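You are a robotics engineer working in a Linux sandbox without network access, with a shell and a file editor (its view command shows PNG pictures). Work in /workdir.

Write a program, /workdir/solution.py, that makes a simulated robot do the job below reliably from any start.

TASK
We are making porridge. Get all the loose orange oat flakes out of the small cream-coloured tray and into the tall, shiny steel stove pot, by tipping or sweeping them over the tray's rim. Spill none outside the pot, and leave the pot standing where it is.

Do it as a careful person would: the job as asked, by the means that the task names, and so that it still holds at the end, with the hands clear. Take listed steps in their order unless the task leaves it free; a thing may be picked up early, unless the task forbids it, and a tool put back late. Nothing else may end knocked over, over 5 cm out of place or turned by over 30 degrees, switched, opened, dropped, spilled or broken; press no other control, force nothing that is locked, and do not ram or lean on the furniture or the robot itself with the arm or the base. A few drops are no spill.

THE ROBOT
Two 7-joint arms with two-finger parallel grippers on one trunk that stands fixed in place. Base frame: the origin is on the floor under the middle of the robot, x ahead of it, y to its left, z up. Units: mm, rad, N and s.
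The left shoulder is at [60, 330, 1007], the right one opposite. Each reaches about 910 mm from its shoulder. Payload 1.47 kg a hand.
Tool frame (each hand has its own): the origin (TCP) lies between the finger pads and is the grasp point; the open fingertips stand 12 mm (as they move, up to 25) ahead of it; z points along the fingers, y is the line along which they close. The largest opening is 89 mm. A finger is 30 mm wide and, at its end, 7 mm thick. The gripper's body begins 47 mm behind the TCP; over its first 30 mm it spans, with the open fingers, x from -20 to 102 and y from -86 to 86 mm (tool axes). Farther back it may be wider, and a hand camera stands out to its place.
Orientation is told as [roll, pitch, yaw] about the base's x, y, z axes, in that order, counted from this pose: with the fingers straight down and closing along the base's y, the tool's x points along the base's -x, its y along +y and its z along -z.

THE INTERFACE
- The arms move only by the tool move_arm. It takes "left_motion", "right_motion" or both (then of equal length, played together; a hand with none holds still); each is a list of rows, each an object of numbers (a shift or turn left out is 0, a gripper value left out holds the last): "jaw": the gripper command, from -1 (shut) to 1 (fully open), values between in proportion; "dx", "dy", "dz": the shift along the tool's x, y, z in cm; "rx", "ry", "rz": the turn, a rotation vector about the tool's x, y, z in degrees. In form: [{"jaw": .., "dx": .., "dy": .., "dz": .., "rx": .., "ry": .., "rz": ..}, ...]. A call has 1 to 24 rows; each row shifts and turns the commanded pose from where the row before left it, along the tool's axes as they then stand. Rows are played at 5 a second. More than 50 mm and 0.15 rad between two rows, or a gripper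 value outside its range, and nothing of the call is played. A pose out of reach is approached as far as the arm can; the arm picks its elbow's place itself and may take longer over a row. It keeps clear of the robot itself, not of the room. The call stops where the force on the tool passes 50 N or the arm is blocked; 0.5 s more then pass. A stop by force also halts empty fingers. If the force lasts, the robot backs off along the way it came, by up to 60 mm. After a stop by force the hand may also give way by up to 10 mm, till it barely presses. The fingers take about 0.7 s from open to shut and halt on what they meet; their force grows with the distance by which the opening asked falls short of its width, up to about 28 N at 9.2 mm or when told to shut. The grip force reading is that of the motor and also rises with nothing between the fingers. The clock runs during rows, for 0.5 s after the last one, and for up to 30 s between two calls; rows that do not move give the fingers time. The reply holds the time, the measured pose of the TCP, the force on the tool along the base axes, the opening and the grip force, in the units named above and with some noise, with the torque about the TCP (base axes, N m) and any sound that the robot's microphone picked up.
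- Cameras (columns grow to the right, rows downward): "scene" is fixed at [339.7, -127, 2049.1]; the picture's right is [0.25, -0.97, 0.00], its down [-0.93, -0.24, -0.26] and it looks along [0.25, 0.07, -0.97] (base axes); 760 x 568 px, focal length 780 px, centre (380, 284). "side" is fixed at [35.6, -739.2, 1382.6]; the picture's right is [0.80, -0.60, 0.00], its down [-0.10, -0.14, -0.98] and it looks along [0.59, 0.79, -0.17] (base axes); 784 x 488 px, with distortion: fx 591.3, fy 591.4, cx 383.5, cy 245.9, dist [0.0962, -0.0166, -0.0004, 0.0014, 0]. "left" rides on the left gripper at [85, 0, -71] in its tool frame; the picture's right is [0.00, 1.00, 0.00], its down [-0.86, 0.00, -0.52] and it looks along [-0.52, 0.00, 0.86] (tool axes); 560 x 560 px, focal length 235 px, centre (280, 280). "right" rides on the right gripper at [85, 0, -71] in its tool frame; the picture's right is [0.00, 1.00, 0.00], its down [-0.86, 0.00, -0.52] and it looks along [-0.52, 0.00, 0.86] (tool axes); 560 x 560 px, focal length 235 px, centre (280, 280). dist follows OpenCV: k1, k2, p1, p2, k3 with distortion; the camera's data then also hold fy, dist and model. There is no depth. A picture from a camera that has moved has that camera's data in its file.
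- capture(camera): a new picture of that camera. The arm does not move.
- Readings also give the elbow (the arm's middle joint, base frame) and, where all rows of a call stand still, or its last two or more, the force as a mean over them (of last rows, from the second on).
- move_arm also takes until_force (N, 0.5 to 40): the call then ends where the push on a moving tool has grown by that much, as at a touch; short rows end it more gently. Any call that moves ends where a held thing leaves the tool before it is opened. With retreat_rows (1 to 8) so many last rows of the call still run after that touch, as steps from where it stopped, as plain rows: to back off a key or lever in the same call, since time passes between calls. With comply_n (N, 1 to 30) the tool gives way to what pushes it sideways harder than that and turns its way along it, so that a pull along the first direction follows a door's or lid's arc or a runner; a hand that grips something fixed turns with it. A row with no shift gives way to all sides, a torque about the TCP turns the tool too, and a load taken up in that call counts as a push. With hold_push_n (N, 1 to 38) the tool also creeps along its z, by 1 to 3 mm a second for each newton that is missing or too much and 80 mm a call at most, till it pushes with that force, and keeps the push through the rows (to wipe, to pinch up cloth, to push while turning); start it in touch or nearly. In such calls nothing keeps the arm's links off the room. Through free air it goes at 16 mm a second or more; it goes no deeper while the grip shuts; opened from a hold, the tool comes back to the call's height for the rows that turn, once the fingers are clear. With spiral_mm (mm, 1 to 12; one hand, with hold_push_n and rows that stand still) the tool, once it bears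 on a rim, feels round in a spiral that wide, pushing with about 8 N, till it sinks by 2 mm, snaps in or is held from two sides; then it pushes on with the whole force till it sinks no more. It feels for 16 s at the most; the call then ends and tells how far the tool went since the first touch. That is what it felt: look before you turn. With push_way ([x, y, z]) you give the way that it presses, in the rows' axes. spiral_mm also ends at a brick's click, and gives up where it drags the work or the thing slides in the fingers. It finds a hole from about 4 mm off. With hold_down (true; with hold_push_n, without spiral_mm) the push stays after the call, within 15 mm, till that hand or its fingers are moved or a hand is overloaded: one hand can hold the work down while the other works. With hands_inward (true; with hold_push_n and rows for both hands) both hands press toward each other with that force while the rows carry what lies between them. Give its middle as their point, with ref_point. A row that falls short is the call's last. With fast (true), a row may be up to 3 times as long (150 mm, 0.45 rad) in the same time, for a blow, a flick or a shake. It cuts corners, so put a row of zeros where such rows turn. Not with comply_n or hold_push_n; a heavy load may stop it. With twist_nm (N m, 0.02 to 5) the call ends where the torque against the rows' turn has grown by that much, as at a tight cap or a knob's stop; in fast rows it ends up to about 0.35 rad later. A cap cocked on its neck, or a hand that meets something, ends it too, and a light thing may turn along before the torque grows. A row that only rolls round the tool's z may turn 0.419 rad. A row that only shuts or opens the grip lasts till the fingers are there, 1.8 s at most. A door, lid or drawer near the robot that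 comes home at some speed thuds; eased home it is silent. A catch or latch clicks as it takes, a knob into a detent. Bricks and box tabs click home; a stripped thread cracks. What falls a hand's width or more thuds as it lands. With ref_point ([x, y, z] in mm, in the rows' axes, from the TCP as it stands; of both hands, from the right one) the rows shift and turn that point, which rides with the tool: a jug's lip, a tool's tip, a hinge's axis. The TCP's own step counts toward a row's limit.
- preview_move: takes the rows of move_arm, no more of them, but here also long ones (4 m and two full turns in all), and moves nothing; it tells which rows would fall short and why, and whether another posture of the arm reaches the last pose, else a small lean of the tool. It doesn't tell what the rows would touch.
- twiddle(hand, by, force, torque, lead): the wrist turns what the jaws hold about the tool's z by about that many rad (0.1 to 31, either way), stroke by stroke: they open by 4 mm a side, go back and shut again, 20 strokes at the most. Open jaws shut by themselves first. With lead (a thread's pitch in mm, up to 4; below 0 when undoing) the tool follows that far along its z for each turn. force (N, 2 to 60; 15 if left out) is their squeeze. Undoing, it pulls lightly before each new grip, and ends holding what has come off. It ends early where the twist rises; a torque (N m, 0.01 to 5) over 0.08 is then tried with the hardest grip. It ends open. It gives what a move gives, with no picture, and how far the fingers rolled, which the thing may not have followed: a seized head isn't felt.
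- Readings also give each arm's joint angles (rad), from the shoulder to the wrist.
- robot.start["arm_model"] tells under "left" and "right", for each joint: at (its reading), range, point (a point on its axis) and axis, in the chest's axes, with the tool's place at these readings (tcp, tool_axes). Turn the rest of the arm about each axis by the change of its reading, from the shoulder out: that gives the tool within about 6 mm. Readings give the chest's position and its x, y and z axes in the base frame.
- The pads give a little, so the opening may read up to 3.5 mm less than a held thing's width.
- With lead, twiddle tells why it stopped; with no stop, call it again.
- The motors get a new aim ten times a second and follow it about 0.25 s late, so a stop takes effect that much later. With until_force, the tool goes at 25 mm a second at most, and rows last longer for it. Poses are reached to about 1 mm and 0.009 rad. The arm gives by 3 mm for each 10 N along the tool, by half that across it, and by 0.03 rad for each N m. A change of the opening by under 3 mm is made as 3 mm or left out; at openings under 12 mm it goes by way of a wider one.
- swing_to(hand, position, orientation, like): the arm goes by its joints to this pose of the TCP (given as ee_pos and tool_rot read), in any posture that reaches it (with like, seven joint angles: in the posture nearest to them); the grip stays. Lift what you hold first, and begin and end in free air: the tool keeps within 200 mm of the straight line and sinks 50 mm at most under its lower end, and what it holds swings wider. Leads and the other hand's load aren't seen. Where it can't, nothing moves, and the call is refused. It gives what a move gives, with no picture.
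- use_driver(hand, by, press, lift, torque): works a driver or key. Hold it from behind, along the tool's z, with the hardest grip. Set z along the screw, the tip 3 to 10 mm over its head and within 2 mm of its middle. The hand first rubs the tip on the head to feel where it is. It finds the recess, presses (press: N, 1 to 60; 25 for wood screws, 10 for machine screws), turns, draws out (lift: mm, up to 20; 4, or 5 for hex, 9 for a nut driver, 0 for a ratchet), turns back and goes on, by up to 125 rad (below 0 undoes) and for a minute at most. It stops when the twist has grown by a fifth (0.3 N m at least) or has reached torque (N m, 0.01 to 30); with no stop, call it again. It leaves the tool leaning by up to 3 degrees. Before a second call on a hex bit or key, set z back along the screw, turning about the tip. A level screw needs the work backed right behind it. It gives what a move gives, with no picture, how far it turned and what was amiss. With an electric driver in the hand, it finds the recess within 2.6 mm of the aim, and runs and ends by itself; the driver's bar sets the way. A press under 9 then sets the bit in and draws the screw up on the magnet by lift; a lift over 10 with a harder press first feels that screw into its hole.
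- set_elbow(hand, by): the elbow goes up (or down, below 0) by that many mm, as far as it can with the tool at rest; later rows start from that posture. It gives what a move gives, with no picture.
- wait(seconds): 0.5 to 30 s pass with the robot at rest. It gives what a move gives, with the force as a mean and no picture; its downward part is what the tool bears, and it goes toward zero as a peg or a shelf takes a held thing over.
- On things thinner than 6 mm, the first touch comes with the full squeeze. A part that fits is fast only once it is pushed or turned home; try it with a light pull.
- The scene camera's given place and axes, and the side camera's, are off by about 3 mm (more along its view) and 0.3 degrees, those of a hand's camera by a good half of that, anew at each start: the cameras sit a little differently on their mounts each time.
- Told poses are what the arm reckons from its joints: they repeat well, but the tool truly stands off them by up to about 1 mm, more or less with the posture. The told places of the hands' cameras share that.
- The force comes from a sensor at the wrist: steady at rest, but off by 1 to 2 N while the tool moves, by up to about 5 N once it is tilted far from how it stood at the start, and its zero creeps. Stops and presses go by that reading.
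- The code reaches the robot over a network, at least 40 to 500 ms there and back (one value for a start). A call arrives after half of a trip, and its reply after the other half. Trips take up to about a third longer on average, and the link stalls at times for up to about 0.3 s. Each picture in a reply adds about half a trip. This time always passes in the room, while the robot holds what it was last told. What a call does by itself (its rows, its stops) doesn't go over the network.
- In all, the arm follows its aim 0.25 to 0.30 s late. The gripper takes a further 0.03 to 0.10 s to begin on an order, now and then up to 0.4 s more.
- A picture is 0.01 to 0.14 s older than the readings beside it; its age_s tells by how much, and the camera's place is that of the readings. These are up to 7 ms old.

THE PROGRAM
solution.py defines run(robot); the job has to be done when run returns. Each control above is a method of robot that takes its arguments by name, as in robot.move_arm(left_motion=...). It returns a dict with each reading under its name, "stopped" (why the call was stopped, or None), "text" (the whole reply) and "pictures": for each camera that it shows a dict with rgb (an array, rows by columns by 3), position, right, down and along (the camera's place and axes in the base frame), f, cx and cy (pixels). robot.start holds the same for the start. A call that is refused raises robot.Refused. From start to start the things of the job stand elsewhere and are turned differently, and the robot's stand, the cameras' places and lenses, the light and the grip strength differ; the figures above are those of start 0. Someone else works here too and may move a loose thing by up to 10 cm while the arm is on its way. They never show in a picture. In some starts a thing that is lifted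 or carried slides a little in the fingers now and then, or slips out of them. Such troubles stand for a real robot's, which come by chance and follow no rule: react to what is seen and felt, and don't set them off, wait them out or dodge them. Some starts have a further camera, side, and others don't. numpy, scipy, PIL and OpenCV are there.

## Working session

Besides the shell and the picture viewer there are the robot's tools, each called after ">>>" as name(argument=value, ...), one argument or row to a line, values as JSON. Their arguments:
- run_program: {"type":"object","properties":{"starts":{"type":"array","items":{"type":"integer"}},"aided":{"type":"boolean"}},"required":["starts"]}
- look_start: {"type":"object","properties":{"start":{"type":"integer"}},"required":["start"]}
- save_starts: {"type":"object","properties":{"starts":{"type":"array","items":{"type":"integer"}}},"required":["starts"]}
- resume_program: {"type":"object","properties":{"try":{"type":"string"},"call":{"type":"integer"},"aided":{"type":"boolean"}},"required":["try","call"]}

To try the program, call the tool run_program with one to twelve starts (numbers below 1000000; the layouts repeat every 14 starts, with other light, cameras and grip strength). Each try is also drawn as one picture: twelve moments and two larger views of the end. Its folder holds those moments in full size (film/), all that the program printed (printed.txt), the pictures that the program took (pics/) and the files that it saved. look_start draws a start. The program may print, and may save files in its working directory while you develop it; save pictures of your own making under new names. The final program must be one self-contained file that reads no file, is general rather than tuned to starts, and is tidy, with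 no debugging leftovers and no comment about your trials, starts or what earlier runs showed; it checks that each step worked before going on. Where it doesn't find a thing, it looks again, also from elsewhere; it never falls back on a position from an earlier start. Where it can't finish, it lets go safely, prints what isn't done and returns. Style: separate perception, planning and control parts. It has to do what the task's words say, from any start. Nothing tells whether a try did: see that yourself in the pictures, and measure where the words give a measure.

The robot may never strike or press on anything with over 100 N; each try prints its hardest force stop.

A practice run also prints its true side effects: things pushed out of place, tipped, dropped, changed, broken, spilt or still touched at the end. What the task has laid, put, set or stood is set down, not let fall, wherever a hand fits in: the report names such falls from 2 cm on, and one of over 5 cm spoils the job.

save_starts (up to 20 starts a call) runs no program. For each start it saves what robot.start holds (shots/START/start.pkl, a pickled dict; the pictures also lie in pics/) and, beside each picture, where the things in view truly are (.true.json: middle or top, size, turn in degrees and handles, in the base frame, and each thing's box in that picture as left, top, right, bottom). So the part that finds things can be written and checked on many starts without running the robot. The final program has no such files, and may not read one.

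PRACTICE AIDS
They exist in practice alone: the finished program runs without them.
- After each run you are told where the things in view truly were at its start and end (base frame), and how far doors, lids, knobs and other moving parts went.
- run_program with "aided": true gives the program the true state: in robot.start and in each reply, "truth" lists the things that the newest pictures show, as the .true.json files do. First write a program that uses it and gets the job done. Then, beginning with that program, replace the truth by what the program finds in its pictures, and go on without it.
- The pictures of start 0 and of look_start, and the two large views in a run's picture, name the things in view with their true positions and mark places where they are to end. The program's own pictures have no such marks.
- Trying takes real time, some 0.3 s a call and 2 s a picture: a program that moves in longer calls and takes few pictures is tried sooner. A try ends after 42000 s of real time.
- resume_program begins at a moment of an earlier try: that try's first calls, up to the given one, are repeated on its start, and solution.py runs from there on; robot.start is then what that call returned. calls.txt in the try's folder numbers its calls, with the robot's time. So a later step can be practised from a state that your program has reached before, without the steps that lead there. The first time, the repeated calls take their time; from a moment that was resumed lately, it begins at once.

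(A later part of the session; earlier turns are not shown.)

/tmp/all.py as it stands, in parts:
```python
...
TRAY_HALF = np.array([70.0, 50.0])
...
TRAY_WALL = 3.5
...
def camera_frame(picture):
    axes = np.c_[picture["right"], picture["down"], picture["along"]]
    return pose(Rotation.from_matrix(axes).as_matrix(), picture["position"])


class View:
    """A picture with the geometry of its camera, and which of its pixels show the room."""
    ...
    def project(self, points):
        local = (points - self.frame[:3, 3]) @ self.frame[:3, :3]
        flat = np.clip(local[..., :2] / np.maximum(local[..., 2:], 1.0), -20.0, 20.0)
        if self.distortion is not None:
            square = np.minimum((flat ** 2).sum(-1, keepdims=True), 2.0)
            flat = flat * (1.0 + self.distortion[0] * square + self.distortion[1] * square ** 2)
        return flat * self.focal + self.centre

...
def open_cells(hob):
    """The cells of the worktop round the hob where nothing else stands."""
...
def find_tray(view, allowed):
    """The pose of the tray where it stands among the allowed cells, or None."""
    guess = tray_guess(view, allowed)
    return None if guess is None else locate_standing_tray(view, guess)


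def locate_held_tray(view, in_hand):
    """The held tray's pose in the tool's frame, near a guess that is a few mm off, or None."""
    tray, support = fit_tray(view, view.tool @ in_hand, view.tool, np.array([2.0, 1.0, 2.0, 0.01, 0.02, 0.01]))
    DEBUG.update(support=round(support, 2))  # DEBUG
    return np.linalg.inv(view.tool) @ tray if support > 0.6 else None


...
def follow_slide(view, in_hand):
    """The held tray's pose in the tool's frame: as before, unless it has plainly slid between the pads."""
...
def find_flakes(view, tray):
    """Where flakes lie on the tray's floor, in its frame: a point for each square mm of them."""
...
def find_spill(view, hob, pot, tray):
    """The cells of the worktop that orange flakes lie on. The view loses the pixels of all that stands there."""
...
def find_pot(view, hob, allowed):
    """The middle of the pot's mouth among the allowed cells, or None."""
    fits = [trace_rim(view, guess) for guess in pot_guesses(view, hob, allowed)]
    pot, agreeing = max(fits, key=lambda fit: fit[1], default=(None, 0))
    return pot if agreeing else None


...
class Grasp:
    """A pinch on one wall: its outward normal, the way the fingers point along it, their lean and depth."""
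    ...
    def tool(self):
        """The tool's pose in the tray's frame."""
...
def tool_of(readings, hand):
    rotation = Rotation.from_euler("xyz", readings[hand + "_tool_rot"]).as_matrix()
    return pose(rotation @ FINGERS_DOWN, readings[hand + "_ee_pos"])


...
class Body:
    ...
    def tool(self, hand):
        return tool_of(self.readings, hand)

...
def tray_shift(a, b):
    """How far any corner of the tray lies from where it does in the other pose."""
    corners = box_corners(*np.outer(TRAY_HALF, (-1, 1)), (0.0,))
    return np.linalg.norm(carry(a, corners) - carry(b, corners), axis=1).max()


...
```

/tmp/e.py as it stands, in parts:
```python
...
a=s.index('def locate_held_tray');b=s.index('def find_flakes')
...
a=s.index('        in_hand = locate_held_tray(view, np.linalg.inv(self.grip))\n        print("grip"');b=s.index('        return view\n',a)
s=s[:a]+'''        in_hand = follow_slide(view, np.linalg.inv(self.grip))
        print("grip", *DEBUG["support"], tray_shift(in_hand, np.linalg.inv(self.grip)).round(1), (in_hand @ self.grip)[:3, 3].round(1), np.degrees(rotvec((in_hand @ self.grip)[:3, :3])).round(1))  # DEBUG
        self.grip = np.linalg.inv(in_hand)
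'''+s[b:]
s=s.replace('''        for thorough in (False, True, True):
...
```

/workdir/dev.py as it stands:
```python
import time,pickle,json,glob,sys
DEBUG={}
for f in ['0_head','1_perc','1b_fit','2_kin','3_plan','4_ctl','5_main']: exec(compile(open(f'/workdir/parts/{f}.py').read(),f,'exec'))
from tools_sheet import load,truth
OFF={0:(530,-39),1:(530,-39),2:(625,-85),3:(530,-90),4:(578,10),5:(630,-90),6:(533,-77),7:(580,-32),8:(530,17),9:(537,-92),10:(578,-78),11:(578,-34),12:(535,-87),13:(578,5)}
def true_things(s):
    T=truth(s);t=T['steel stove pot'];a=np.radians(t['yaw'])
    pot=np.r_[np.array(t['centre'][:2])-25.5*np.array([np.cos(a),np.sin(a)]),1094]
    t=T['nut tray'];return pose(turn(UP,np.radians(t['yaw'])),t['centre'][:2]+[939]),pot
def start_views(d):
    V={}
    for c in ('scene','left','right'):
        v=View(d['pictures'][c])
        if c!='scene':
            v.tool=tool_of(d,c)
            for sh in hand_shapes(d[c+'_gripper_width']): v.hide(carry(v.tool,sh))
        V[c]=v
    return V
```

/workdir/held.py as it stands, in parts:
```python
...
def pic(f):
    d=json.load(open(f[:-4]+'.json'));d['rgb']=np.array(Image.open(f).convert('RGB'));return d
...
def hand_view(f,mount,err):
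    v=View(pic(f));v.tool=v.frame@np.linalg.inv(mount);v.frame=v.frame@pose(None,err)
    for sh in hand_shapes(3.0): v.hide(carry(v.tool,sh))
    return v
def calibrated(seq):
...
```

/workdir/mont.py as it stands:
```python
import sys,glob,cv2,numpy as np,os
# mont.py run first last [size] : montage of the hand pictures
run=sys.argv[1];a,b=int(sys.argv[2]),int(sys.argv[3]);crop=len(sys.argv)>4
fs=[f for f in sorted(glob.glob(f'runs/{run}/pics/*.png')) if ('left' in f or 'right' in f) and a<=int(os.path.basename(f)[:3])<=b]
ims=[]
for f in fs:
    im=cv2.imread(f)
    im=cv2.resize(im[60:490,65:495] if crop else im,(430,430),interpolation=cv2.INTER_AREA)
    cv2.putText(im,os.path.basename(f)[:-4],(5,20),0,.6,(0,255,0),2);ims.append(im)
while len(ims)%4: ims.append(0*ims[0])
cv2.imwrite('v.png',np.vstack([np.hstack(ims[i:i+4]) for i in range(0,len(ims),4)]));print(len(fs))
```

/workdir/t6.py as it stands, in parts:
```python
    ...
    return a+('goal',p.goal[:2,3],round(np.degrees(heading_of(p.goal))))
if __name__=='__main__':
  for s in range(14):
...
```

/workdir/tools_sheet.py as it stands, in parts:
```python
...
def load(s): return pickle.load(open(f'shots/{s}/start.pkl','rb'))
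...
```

```bash
cd /workdir && python3 spill.py 017; cp v.png e0.png; cp v1.png e1.png; cat t19.py; python3 mont.py 017_start339 5 90 c; cp v.png w.png; ls runs/017_start339/pics | grep png | tr '\n' ' '
```

```text
336 in tray 0 stray cells per view [0, 0, 0, 0]
337 in tray 0 stray cells per view [0, 0, 0, 0]
338 in tray 0 stray cells per view [0, 0, 0, 0]
339 in tray 0 stray cells per view [44, 41, 0, 0]
340 in tray 0 stray cells per view [0, 0, 0, 0, 0, 0, 0, 0, 0, 0, 0, 0, 0]
341 in tray 0 stray cells per view [0, 0, 0, 0]
342 in tray 0 stray cells per view [0, 0, 0, 0, 0, 0, 0, 0, 0, 0, 0]
343 in tray 0 stray cells per view [0, 0, 0, 0]
344 in tray 0 stray cells per view [0, 0, 0, 0, 0, 0, 0, 0, 0, 0, 0]
345 in tray 0 stray cells per view [0, 0, 0, 0]
346 in tray 0 stray cells per view [0, 0, 0, 0]
347 in tray 0 stray cells per view [0, 0, 0, 0, 0, 0, 0, 0, 0, 0, 0]
from held import *
d='runs/'+sys.argv[1];s=int(d.split('start')[1]);hob=np.r_[OFF[s%14],904.]
f=sorted(glob.glob(d+'/pics/*scene.png'))[-1]
p=json.load(open(f[:-3]+'json' if os.path.exists(f[:-3]+'json') else d+'/pics/000_scene.json'));p['rgb']=np.array(Image.open(f).convert('RGB'))
v=View(p);tray=find_tray(v,open_cells(hob));pot=find_pot(v,hob,open_cells(hob))
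hs=[g for g in sorted(glob.glob(d+'/pics/*.png')) if ('left' in g or 'right' in g) and '/000' not in g]
k=int(np.argmax([json.load(open(g[:-3]+'json'))['along'][2] for g in hs]))
ims=[]
for g in hs[k+1:]:
    w=View(pic(g));c=find_spill(w,hob,pot,tray)
    if len(c):
        im=cv2.imread(g);print(g,c.mean(0))
        for px in w.project(np.c_[c,np.full(len(c),904.)])[::3]: cv2.circle(im,tuple(int(x) for x in px),14,(0,255,0),1)
        ims.append(cv2.resize(im,None,fx=1.5,fy=1.5))
cv2.imwrite('v.png',np.hstack(ims))
16
000_left.png 000_right.png 000_scene.png 000_side.png 001_scene.png 008_right.png 009_scene.png 011_right.png 015_right.png 017_right.png 020_right.png 022_right.png 026_right.png 029_right.png 031_right.png 034_right.png 036_right.png 039_right.png 043_right.png 048_right.png 052_right.png 054_right.png 062_scene.png 
```

View /workdir/w.png

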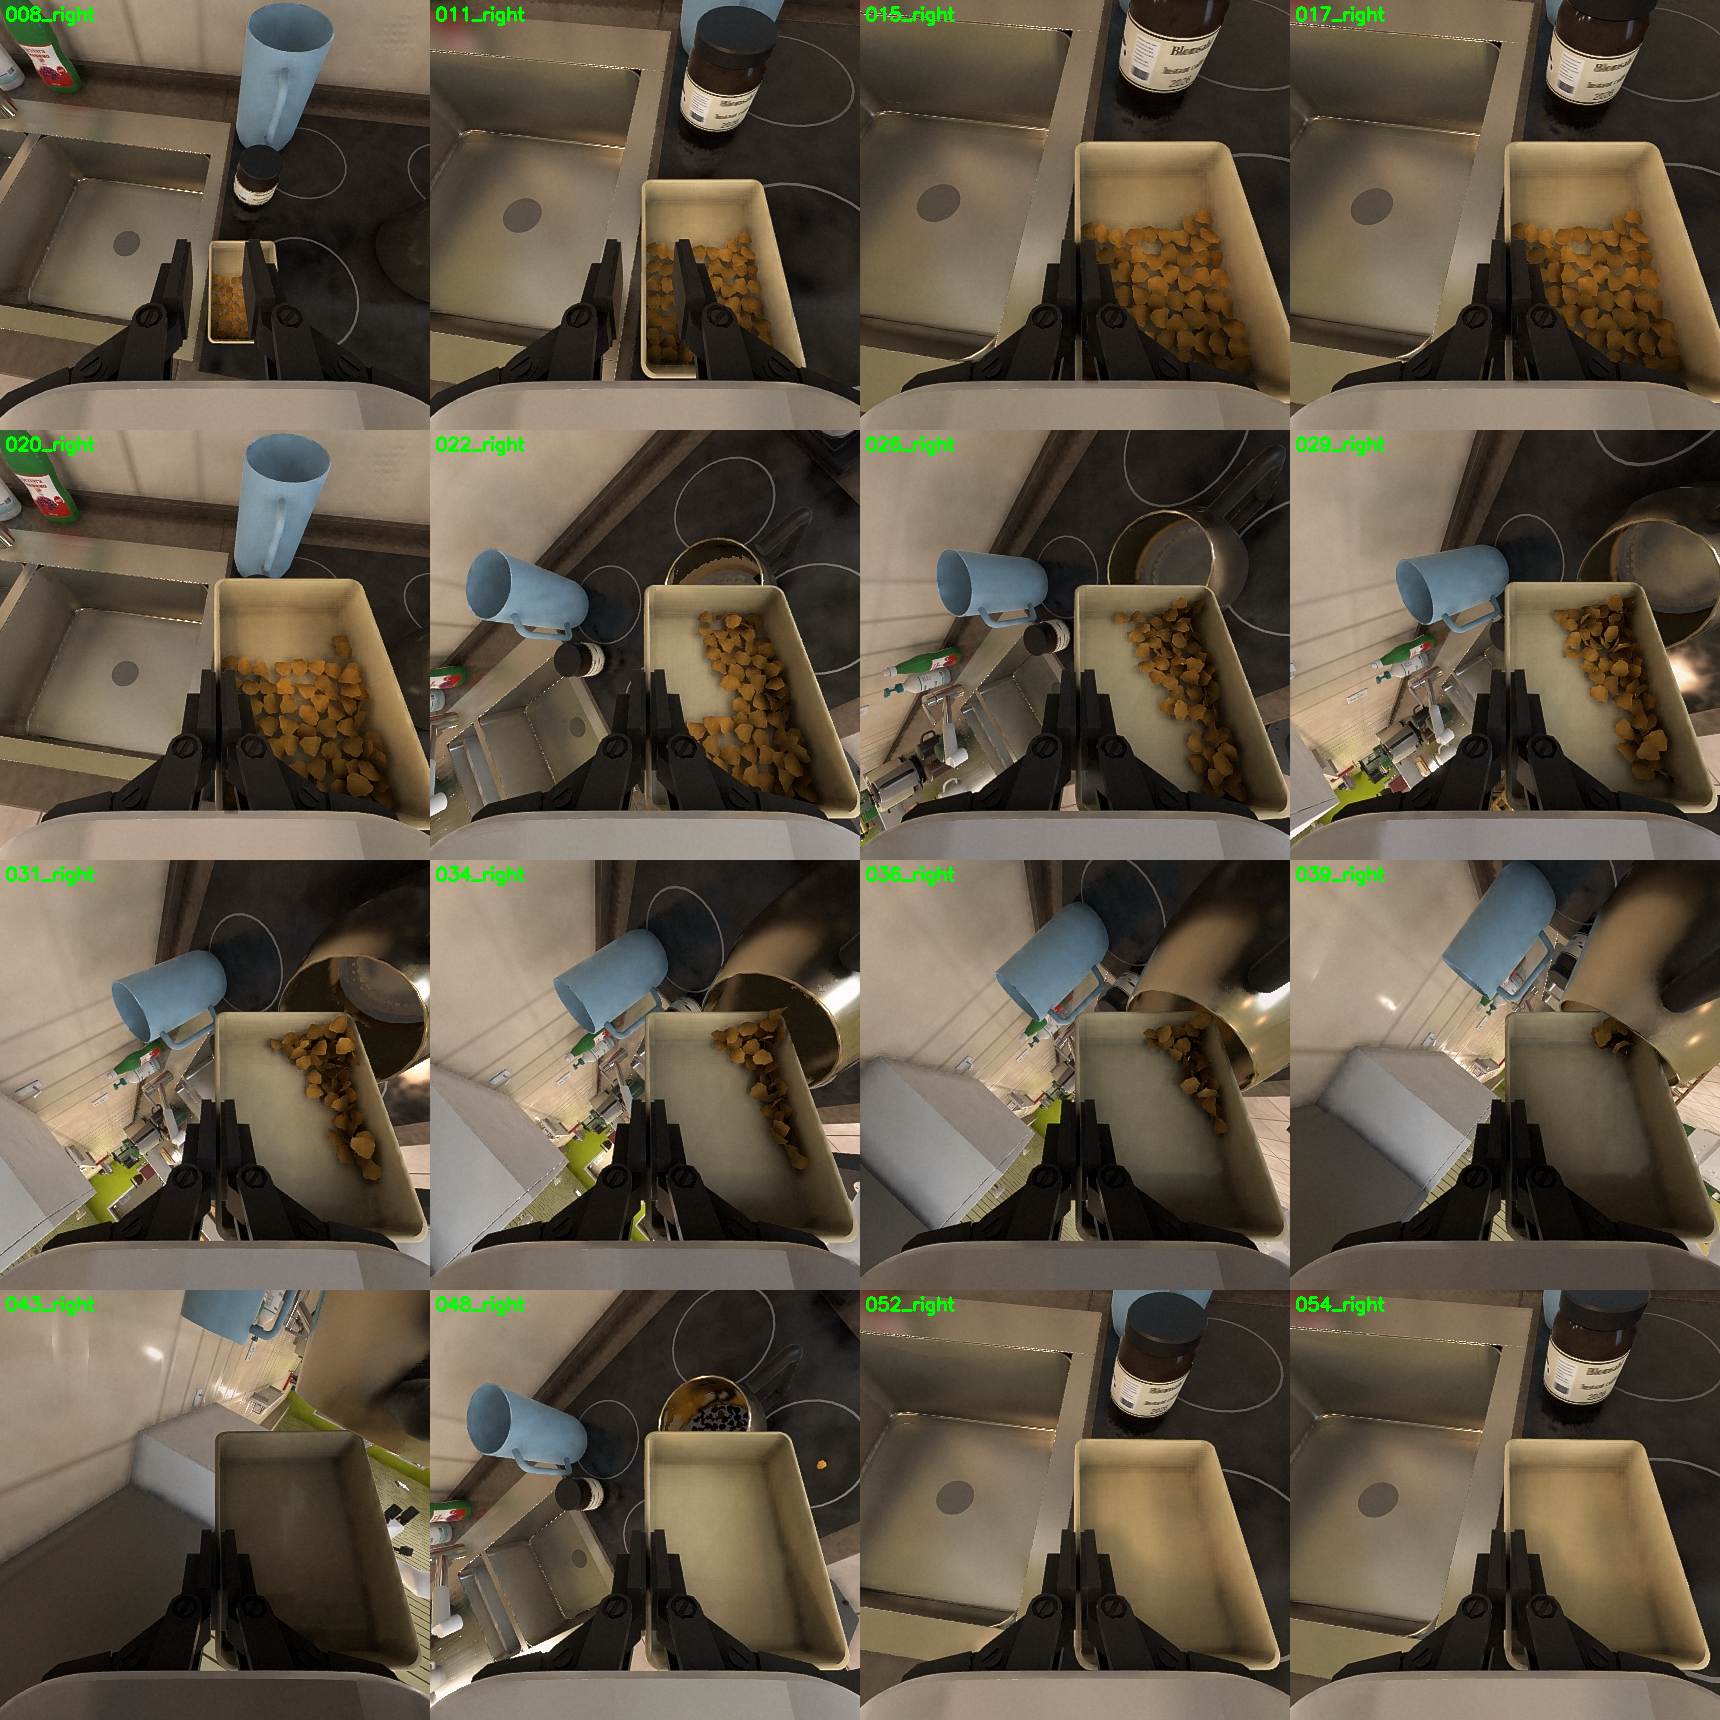

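```bash
cd /workdir && cat > t25.py <<'EOF'
from held import *
d='runs/017_start339';hob=np.r_[OFF[339%14],904.]
f=sorted(glob.glob(d+'/pics/*scene.png'))[-1]
p=json.load(open(d+'/pics/000_scene.json'));p['rgb']=np.array(Image.open(f).convert('RGB'))
v=View(p);tray=find_tray(v,open_cells(hob));pot=find_pot(v,hob,open_cells(hob));c=find_spill(v,hob,pot,tray)
print('pot',pot,'flake',c.mean(0),np.ptp(c,axis=0))
w=View(pic(d+'/pics/048_right.png'));c=find_spill(w,hob,pot,tray);P=np.r_[c.mean(0),905];print(P)
ims=[]
for n in (20,22,26,29,31,34,36,39,48):
    g=d+f'/pics/{n:03d}_right.png';w=View(pic(g));im=cv2.imread(g);px=w.project(P[None])[0];print(n,px.round(),w.frame[:3,3].round(),w.frame[:3,0].round(2))
    im=(255*(im/255)**.7).astype(np.uint8);cv2.circle(im,tuple(int(x) for x in px),14,(0,255,0),1);cv2.putText(im,str(n),(5,22),0,.8,(0,255,0),2);ims.append(im)
cv2.imwrite('w.png',np.vstack([np.hstack(ims[i:i+3]) for i in (0,3,6)]))
EOF
python3 t25.py; cat runs/017_start339/calls.txt | tr '\n' ';'
```

```text
pot [ 743.19925808 -135.65754614 1094.        ] flake [ 632.27272727 -248.36363636] [14. 12.]
[ 634. -244.  905.]
20 [577. 399.] [ 594.  185. 1282.] [ 0.14 -0.99  0.  ]
22 [468. 258.] [ 666. -126. 1341.] [-0.49 -0.77 -0.4 ]
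26 [535. 208.] [ 684. -178. 1328.] [-0.55 -0.61 -0.57]
29 [687. 179.] [ 749. -206. 1288.] [-0.6  -0.45 -0.66]
31 [786. 138.] [ 762. -237. 1253.] [-0.63 -0.34 -0.7 ]
34 [939.  79.] [ 771. -268. 1217.] [-0.68 -0.2  -0.71]
36 [1258.  -40.] [ 777. -289. 1178.] [-0.73 -0.06 -0.69]
39 [2361. -418.] [ 784. -309. 1140.] [-0.77  0.1  -0.63]
48 [457. 234.] [ 655. -138. 1357.] [-0.49 -0.77 -0.41]
1 0.1 s capture;2 6.8 s move_arm;3 8.6 s move_arm;4 12.4 s move_arm;5 16.1 s move_arm;6 16.2 s capture;7 16.6 s capture;8 19.7 s move_arm;9 19.7 s capture;10 22.8 s move_arm;11 24.2 s move_arm;12 24.3 s capture;13 26.0 s move_arm;14 26.1 s capture;15 29.4 s move_arm;16 29.5 s capture;17 33.5 s move_arm;18 33.6 s capture;19 35.1 s move_arm;20 39.8 s move_arm;21 39.8 s capture;22 43.8 s move_arm;23 43.8 s capture;24 48.6 s move_arm;25 48.7 s capture;26 53.4 s move_arm;27 53.4 s capture;28 58.2 s move_arm;29 58.3 s capture;30 63.6 s move_arm;31 63.7 s capture;32 67.6 s move_arm;33 71.4 s move_arm;34 71.5 s capture;35 76.9 s move_arm;36 84.3 s move_arm;37 84.3 s capture;38 88.4 s move_arm;39 91.3 s move_arm;40 91.4 s capture;41 93.9 s move_arm;42 94.0 s capture;43 96.4 s move_arm;44 97.8 s move_arm;45 101.0 s move_arm;46 104.4 s move_arm;47 107.9 s move_arm;48 107.9 s capture;
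```

View /workdir/w.png

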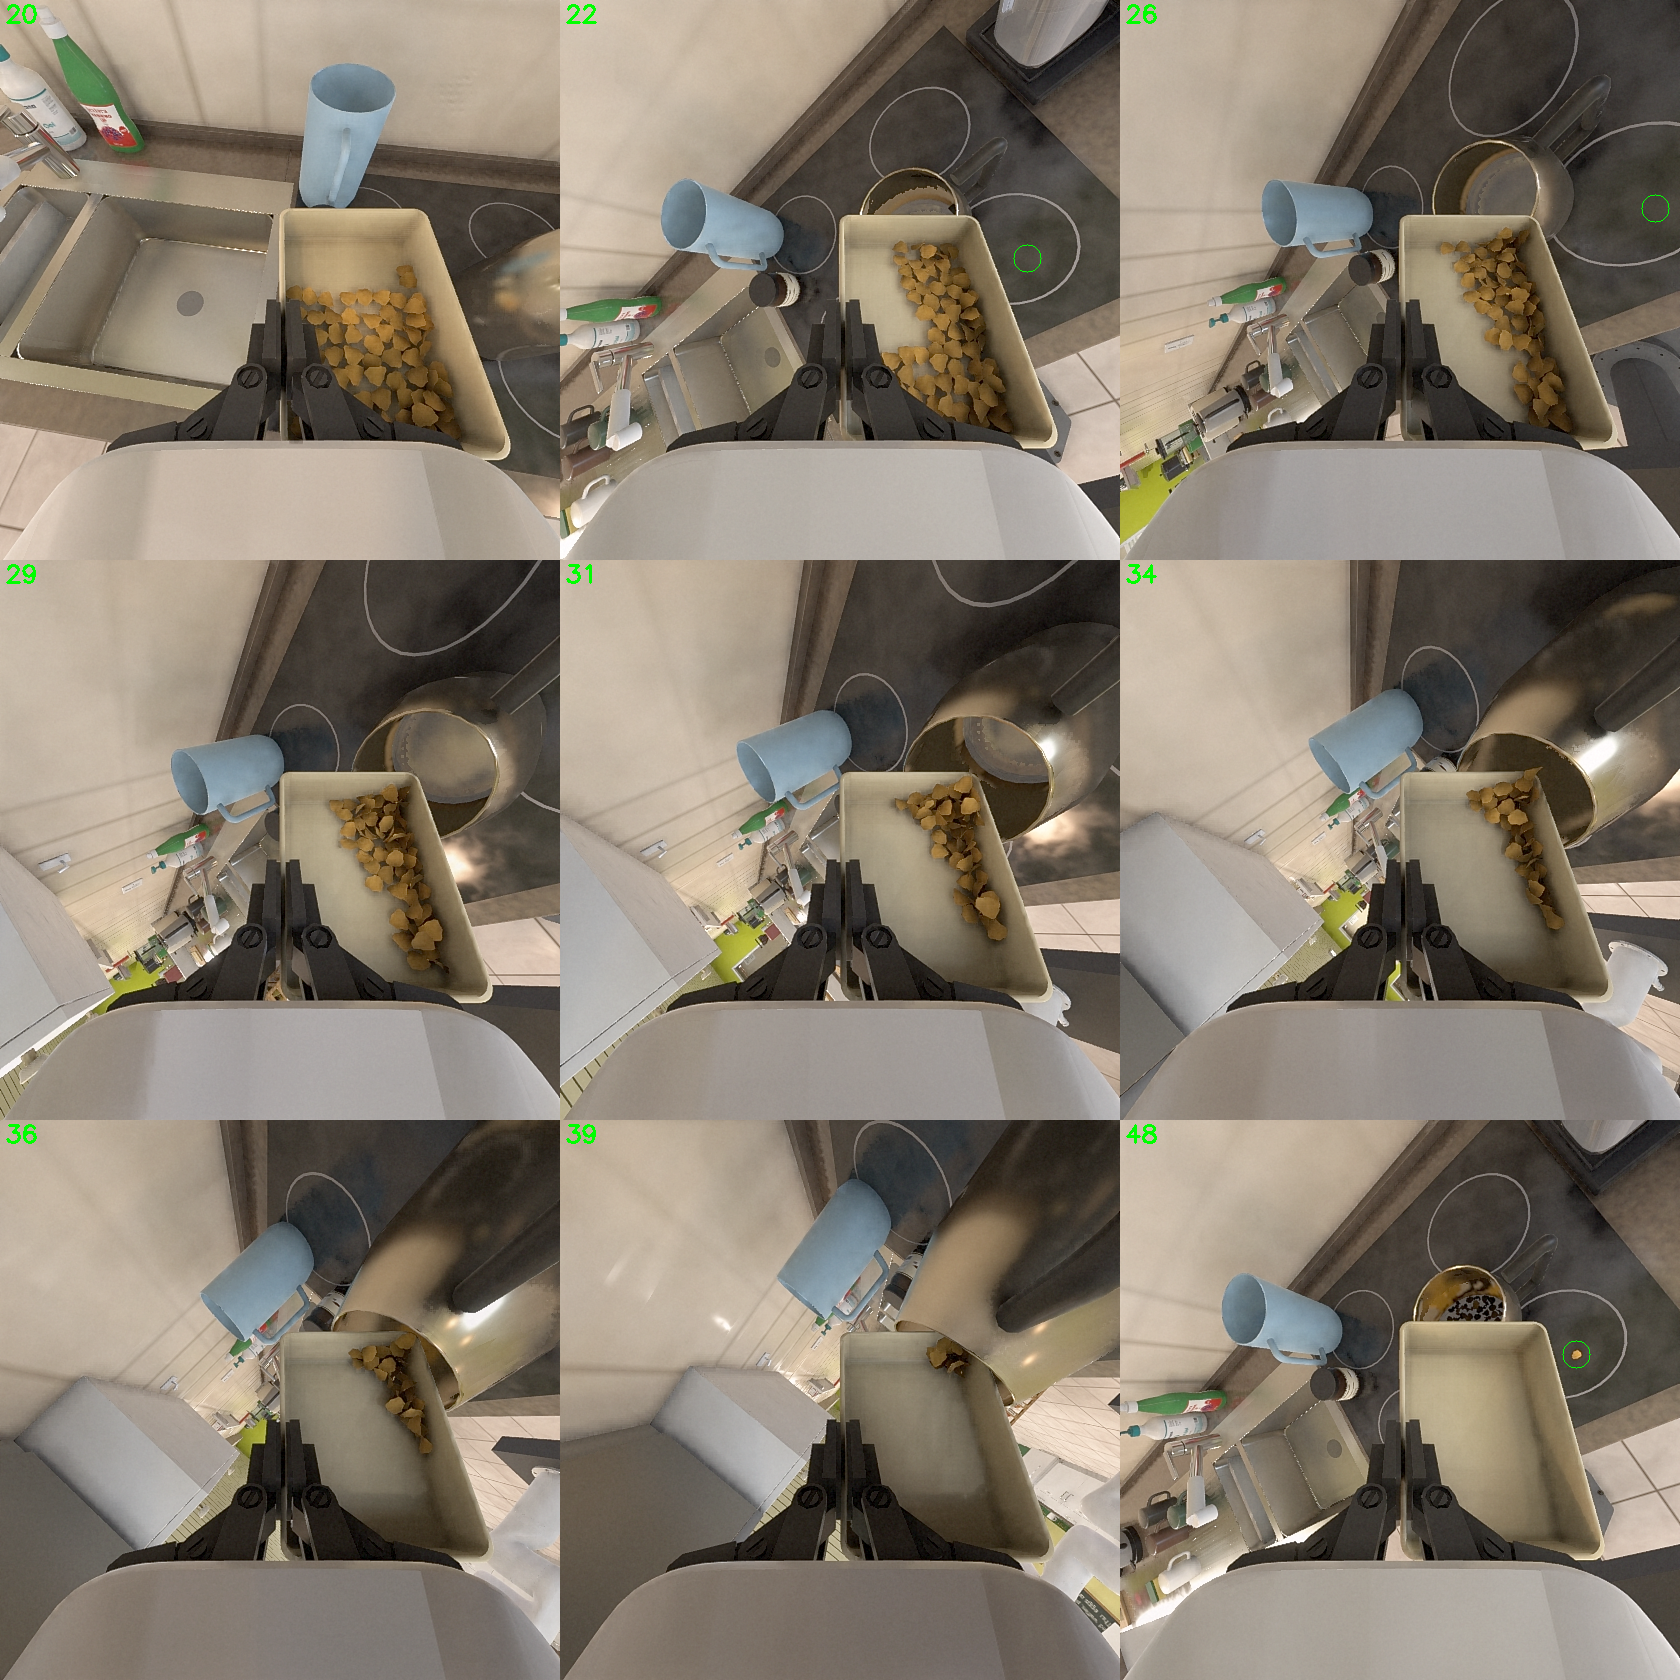

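```bash
cd /workdir && cat > stage.py <<'EOF'
# stage.py back run_glob... : the hand picture so many before the utmost tilt, for many runs
import sys,glob,json,cv2,numpy as np
back=int(sys.argv[1]);ims=[]
for pat in sys.argv[2:]:
  for d in sorted(glob.glob(f'runs/{pat}*')):
    hs=[g for g in sorted(glob.glob(d+'/pics/*.png')) if ('left' in g or 'right' in g) and '/000' not in g]
    k=int(np.argmax([json.load(open(g[:-3]+'json'))['along'][2] for g in hs]))
    im=cv2.imread(hs[k-back]);im=(255*(im/255)**.7).astype(np.uint8)
    r=im[200:400,300:440].mean()/1;l=im[200:400,120:260].mean()
    sat=lambda a:np.abs(np.diff(a.astype(float),axis=0)).mean()
    im=np.ascontiguousarray(cv2.resize(im[130:470,50:510],(307,227),interpolation=cv2.INTER_AREA))
    cv2.putText(im,d.split('start')[1],(3,18),0,.6,(0,255,0),2);ims.append(im)
while len(ims)%6: ims.append(0*ims[0])
cv2.imwrite('w.png',np.vstack([np.hstack(ims[i:i+6]) for i in range(0,len(ims),6)]))
EOF
python3 stage.py 3 014 016 017
```

```text
(no output)
```

View /workdir/w.png

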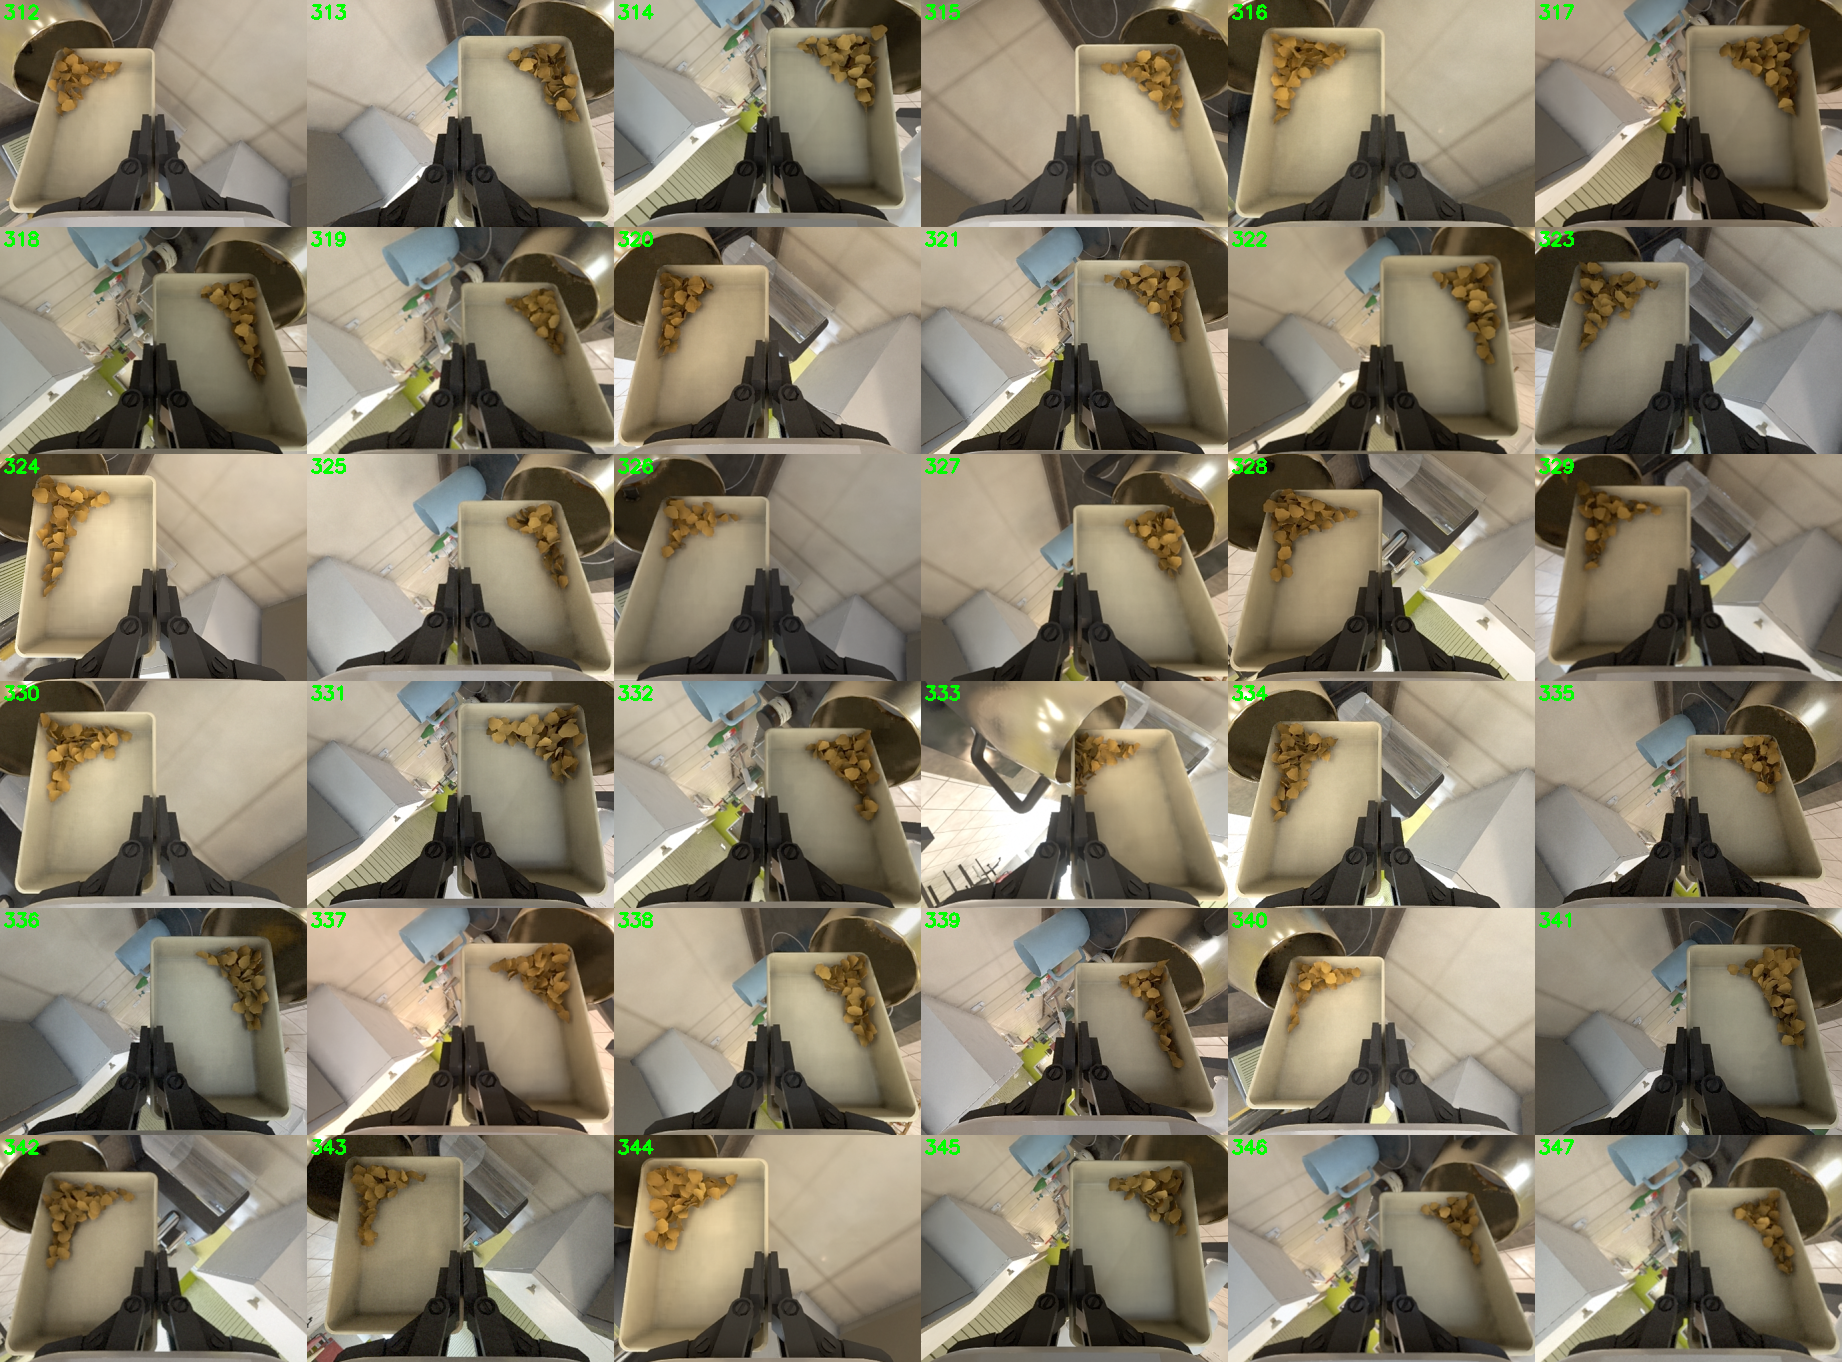

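```bash
cd /workdir && cat > legs.py <<'EOF'
# legs.py run_glob... : how far the flakes reach from the lowest corner along the long and the short wall, by tilt
from held import *
def pour_sequence(d):
    s=int(d.split('start')[1]);st=load(s%14)
    hs=[g for g in sorted(glob.glob(d+'/pics/*.png')) if ('left' in g or 'right' in g) and '/000' not in g]
    J=[json.load(open(g[:-3]+'json')) for g in hs]
    k=int(np.argmax([j['along'][2] for j in J]));hand='left' if 'left' in hs[k] else 'right'
    mount=np.linalg.inv(tool_of(st,hand))@camera_frame(st['pictures'][hand])
    tools=[camera_frame(j)@np.linalg.inv(mount) for j in J]
    a=max(i for i in range(k) if tools[i][2,3]<1000)-1
    lean=np.arccos(-tools[a][2,2]);best=None
    for side in (1,-1):
        g=Grasp(np.array([0,side,0.]),np.array([1,0,0.]),lean,22.5)
        v=hand_view(hs[a],mount,np.zeros(3));ih=locate_held_tray(v,np.linalg.inv(g.tool))
        if ih is not None and (best is None or DEBUG['support']>best[0]): best=(DEBUG['support'],g)
    ih,err=calibrated(dict(grasp=best[1],mount=mount,files=[(hs[a],0)]))
    for i in range(a+1,k+1):
        v=hand_view(hs[i],mount,err);new=follow_slide(v,ih);sl=tray_shift(new,ih);ih=new
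        yield hs[i],v,v.tool@ih,sl
if __name__=='__main__':
  for pat in sys.argv[1:]:
    for d in sorted(glob.glob(f'runs/{pat}*')):
        out=[];end=None
        try:
          for f,v,t,sl in pour_sequence(d):
            F=find_flakes(v,t);tilt=np.degrees(np.arccos(t[2,2]))
            if end is None: end='near' if F[:,0].mean()>0 else 'far '
            if tilt>45 and len(F)>15:
                c=-np.sign(t[2,:2]);leg=np.percentile(TRAY_HALF-TRAY_WALL-F*c,99.5,axis=0)
                psi=np.degrees(np.arctan2(abs(t[2,1]),abs(t[2,0])))
                out.append(f'{tilt:3.0f}/{psi:2.0f}:{leg[0]:3.0f},{leg[1]:2.0f}{"*" if sl>3 else " "}')
        except Exception as e: out.append(repr(e))
        print(d[5:],end,' '.join(out),flush=True)
EOF
(python3 legs.py 013 014 > /tmp/a.txt &  python3 legs.py 016 017 > /tmp/b.txt; wait); cat /tmp/a.txt /tmp/b.txt | sort -k2,2 -s
```

```text
013_start304 None TypeError("'NoneType' object is not subscriptable")
013_start305 far   55/45:123,57   70/45:110,45   80/45:109,45   90/45: 93,45* 104/45: 77,44 
013_start306 far   56/45:127,57   71/44:114,54   81/45: 99,54   93/45: 95,38  104/45: 46,35  119/45: 10,12 
013_start308 far   55/45:124,58   70/45:103,47   79/45:103,46   92/45: 63,38  104/45: 44,38 
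013_start310 far   55/45:125,52   70/45:109,40   80/45:102,41   92/45:101,38  104/45: 47,35  118/45: 10,13 
013_start311 far   55/45:122,50   70/45:106,50   80/44: 91,41   90/45: 85,41* 105/45: 18,18  119/45: 18,17 
014_start313 far   55/45:124,57   70/45:108,51   80/45:105,51   92/45: 67,42  104/45: 65,40  118/45: 26,22 
014_start318 far   55/45:124,60   70/45:102,59   80/45:101,59   92/45: 88,40  104/45: 53,39  118/45: 17, 7 
014_start319 far   54/45:120,60   70/45:103,43   79/45: 99,42   91/45: 64,40  104/45: 61,39  117/45:  8, 7 
014_start320 far   54/46:130,69   69/45:110,49   79/45:107,49   92/45: 70,34  103/45: 27,27  118/45:  6, 4 
014_start322 far   55/45:125,62   70/45:119,51   80/45: 90,52   92/45: 85,41  104/45: 43,27  118/45: 23,19 
016_start324 far   55/45:125,53   69/45:110,53   79/45:109,52   92/45: 92,48  103/45: 37,33 
016_start325 far   55/45:124,57   70/45:101,50   80/44:100,50   92/45: 74,40  104/45: 27,37  118/45: 18,11 
016_start327 far   55/45:126,53   70/45:116,39   80/45:114,38   92/45: 55,34  104/45: 29,34  118/45: 27,30 
016_start332 far   55/45:122,58   70/45:112,56   80/45: 79,46   92/45: 76,47  104/45: 27,22  118/45: 21,10 
016_start334 far   55/45:128,63   70/45:103,59   80/46: 83,43   92/45: 81,43  104/45: 23,43  118/45: 23,25 
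017_start336 far   55/45:127,57   70/45:100,52   80/45: 86,52   92/45: 72,46  104/45: 59,32  118/45: 34,27 
017_start338 far   55/46:124,48   70/45: 99,43   79/45: 81,39*  92/45: 80,38  105/45: 43,33  118/45: 22,18 
017_start339 far   54/45:128,59   68/46:122,52*  80/45:106,47   92/45:100,38  104/45: 78,35  118/45: 12,22 
017_start341 far   55/45:123,57   70/45:119,52   79/45: 86,52   92/45: 82,51  105/46: 42,31* 119/46: 12,16 
017_start346 far   55/45:122,56   70/45:117,50   80/45:117,51   92/45: 65,43  104/45: 65,43 
017_start347 far   55/45:127,48   70/45:106,43   80/45:106,43   92/45: 77,40  104/45: 54,31  118/45: 33,25 
013_start300 near  55/45: 80,87   70/45: 77,82   80/45: 77,60   92/45: 64,59  104/45: 64,58  118/45: 13,10 
013_start301 near  55/45: 92,86   70/45: 85,70   79/45: 78,70*  92/45: 78,64  104/45: 52,27  118/45:  9, 8 
013_start302 near  55/45: 91,88*  70/45: 82,72   80/45: 79,69   92/45: 69,68  104/45: 67,61  118/45: 36,28 
013_start303 near  55/45: 83,86   70/45: 71,78   80/45: 70,76   92/45: 65,64  104/45: 65,50  118/45:  9,14 
013_start307 near  55/45: 84,88   70/45: 72,78   80/45: 72,76   92/45: 62,51  104/45: 59,50  116/44: 24,19*
013_start309 near  55/45: 82,87   70/45: 79,75   80/45: 70,75   92/45: 70,64  104/45: 66,36  118/45: 27,36 
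014_start312 near  55/45: 84,82   70/45: 81,80*  77/46: 68,73*  92/45: 55,55  104/45: 55,54  118/45:  8,11 
014_start314 near  55/45: 83,86   70/45: 72,79   80/45: 71,79   92/45: 59,61  104/45: 39,26  118/45: 39,22 
014_start315 near  55/45: 84,88   70/45: 70,82   80/45: 70,68   92/45: 66,66  104/45: 62,53  118/45:-10,-3 
014_start316 near  54/46: 96,90*  70/45: 84,75   80/45: 82,65   92/45: 72,57  104/45: 51,50  118/45: 14,23 
014_start317 near  55/45: 78,83   70/45: 78,64   80/45: 76,62   92/45: 65,61  104/45: 36,46 
014_start321 near  55/45: 84,87   70/45: 69,76   80/45: 69,76   92/45: 62,62  104/45: 56,58  118/45:  1, 0 
014_start323 near  55/45: 92,89   70/45: 74,71   81/45: 72,71   92/45: 66,60  104/45: 51,33  119/45:  5, 2 
016_start326 near  54/45: 90,80   71/45: 86,74*  80/45: 86,74   93/45: 46,61  105/45: 46,59  118/45:  8,13 
016_start328 near  55/45: 89,82   70/45: 86,76   80/45: 75,68   92/45: 72,68  104/45: 30,12  119/46: 31,12 
016_start329 near  55/45: 92,87   70/45: 79,64   80/45: 73,64   92/45: 66,64  104/45: 55,42  118/45:  6, 9 
016_start330 near  55/45: 90,84   70/45: 87,74   80/45: 76,70   92/45: 69,68  104/45: 68,41  118/45: 39,40 
016_start331 near  55/44: 85,84   70/45: 82,75   80/45: 73,67   92/45: 53,67  104/45: 44,43 
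016_start333 near  55/45: 71,87   70/45: 71,83   80/45: 33,76   92/45: 50,73  104/45: 33,65 
016_start335 near  55/45: 84,81*  70/45: 80,71*  80/45: 77,71   92/45: 53,70  103/45: 45,69* 118/45: 19,22 
017_start337 near  55/45: 84,88   70/45: 73,80   80/45: 70,80   92/45: 61,61  104/45: 53,60  118/45:  9,17 
017_start340 near  58/43: 90,82   69/45: 87,78*  80/45: 87,79   91/45: 70,68* 104/45: 70,51  118/45: 12,23 
017_start342 near  56/44: 87,83   71/45: 87,73   81/45: 76,71   93/45: 76,69  105/45: 34,54  119/46:  6, 1 
017_start343 near  55/45: 93,84   69/45: 78,71*  79/45: 77,70   92/45: 69,55  104/45: 48,20  118/45: 47,19 
017_start344 near  55/45: 88,86   70/45: 78,72   80/45: 77,72   92/45: 65,64  104/45: 27,31  118/45: 24,16 
017_start345 near  54/45: 81,85   70/45: 77,81   80/45: 75,65   92/45: 52,57  103/45: 36,48* 117/45: 36,27 
```

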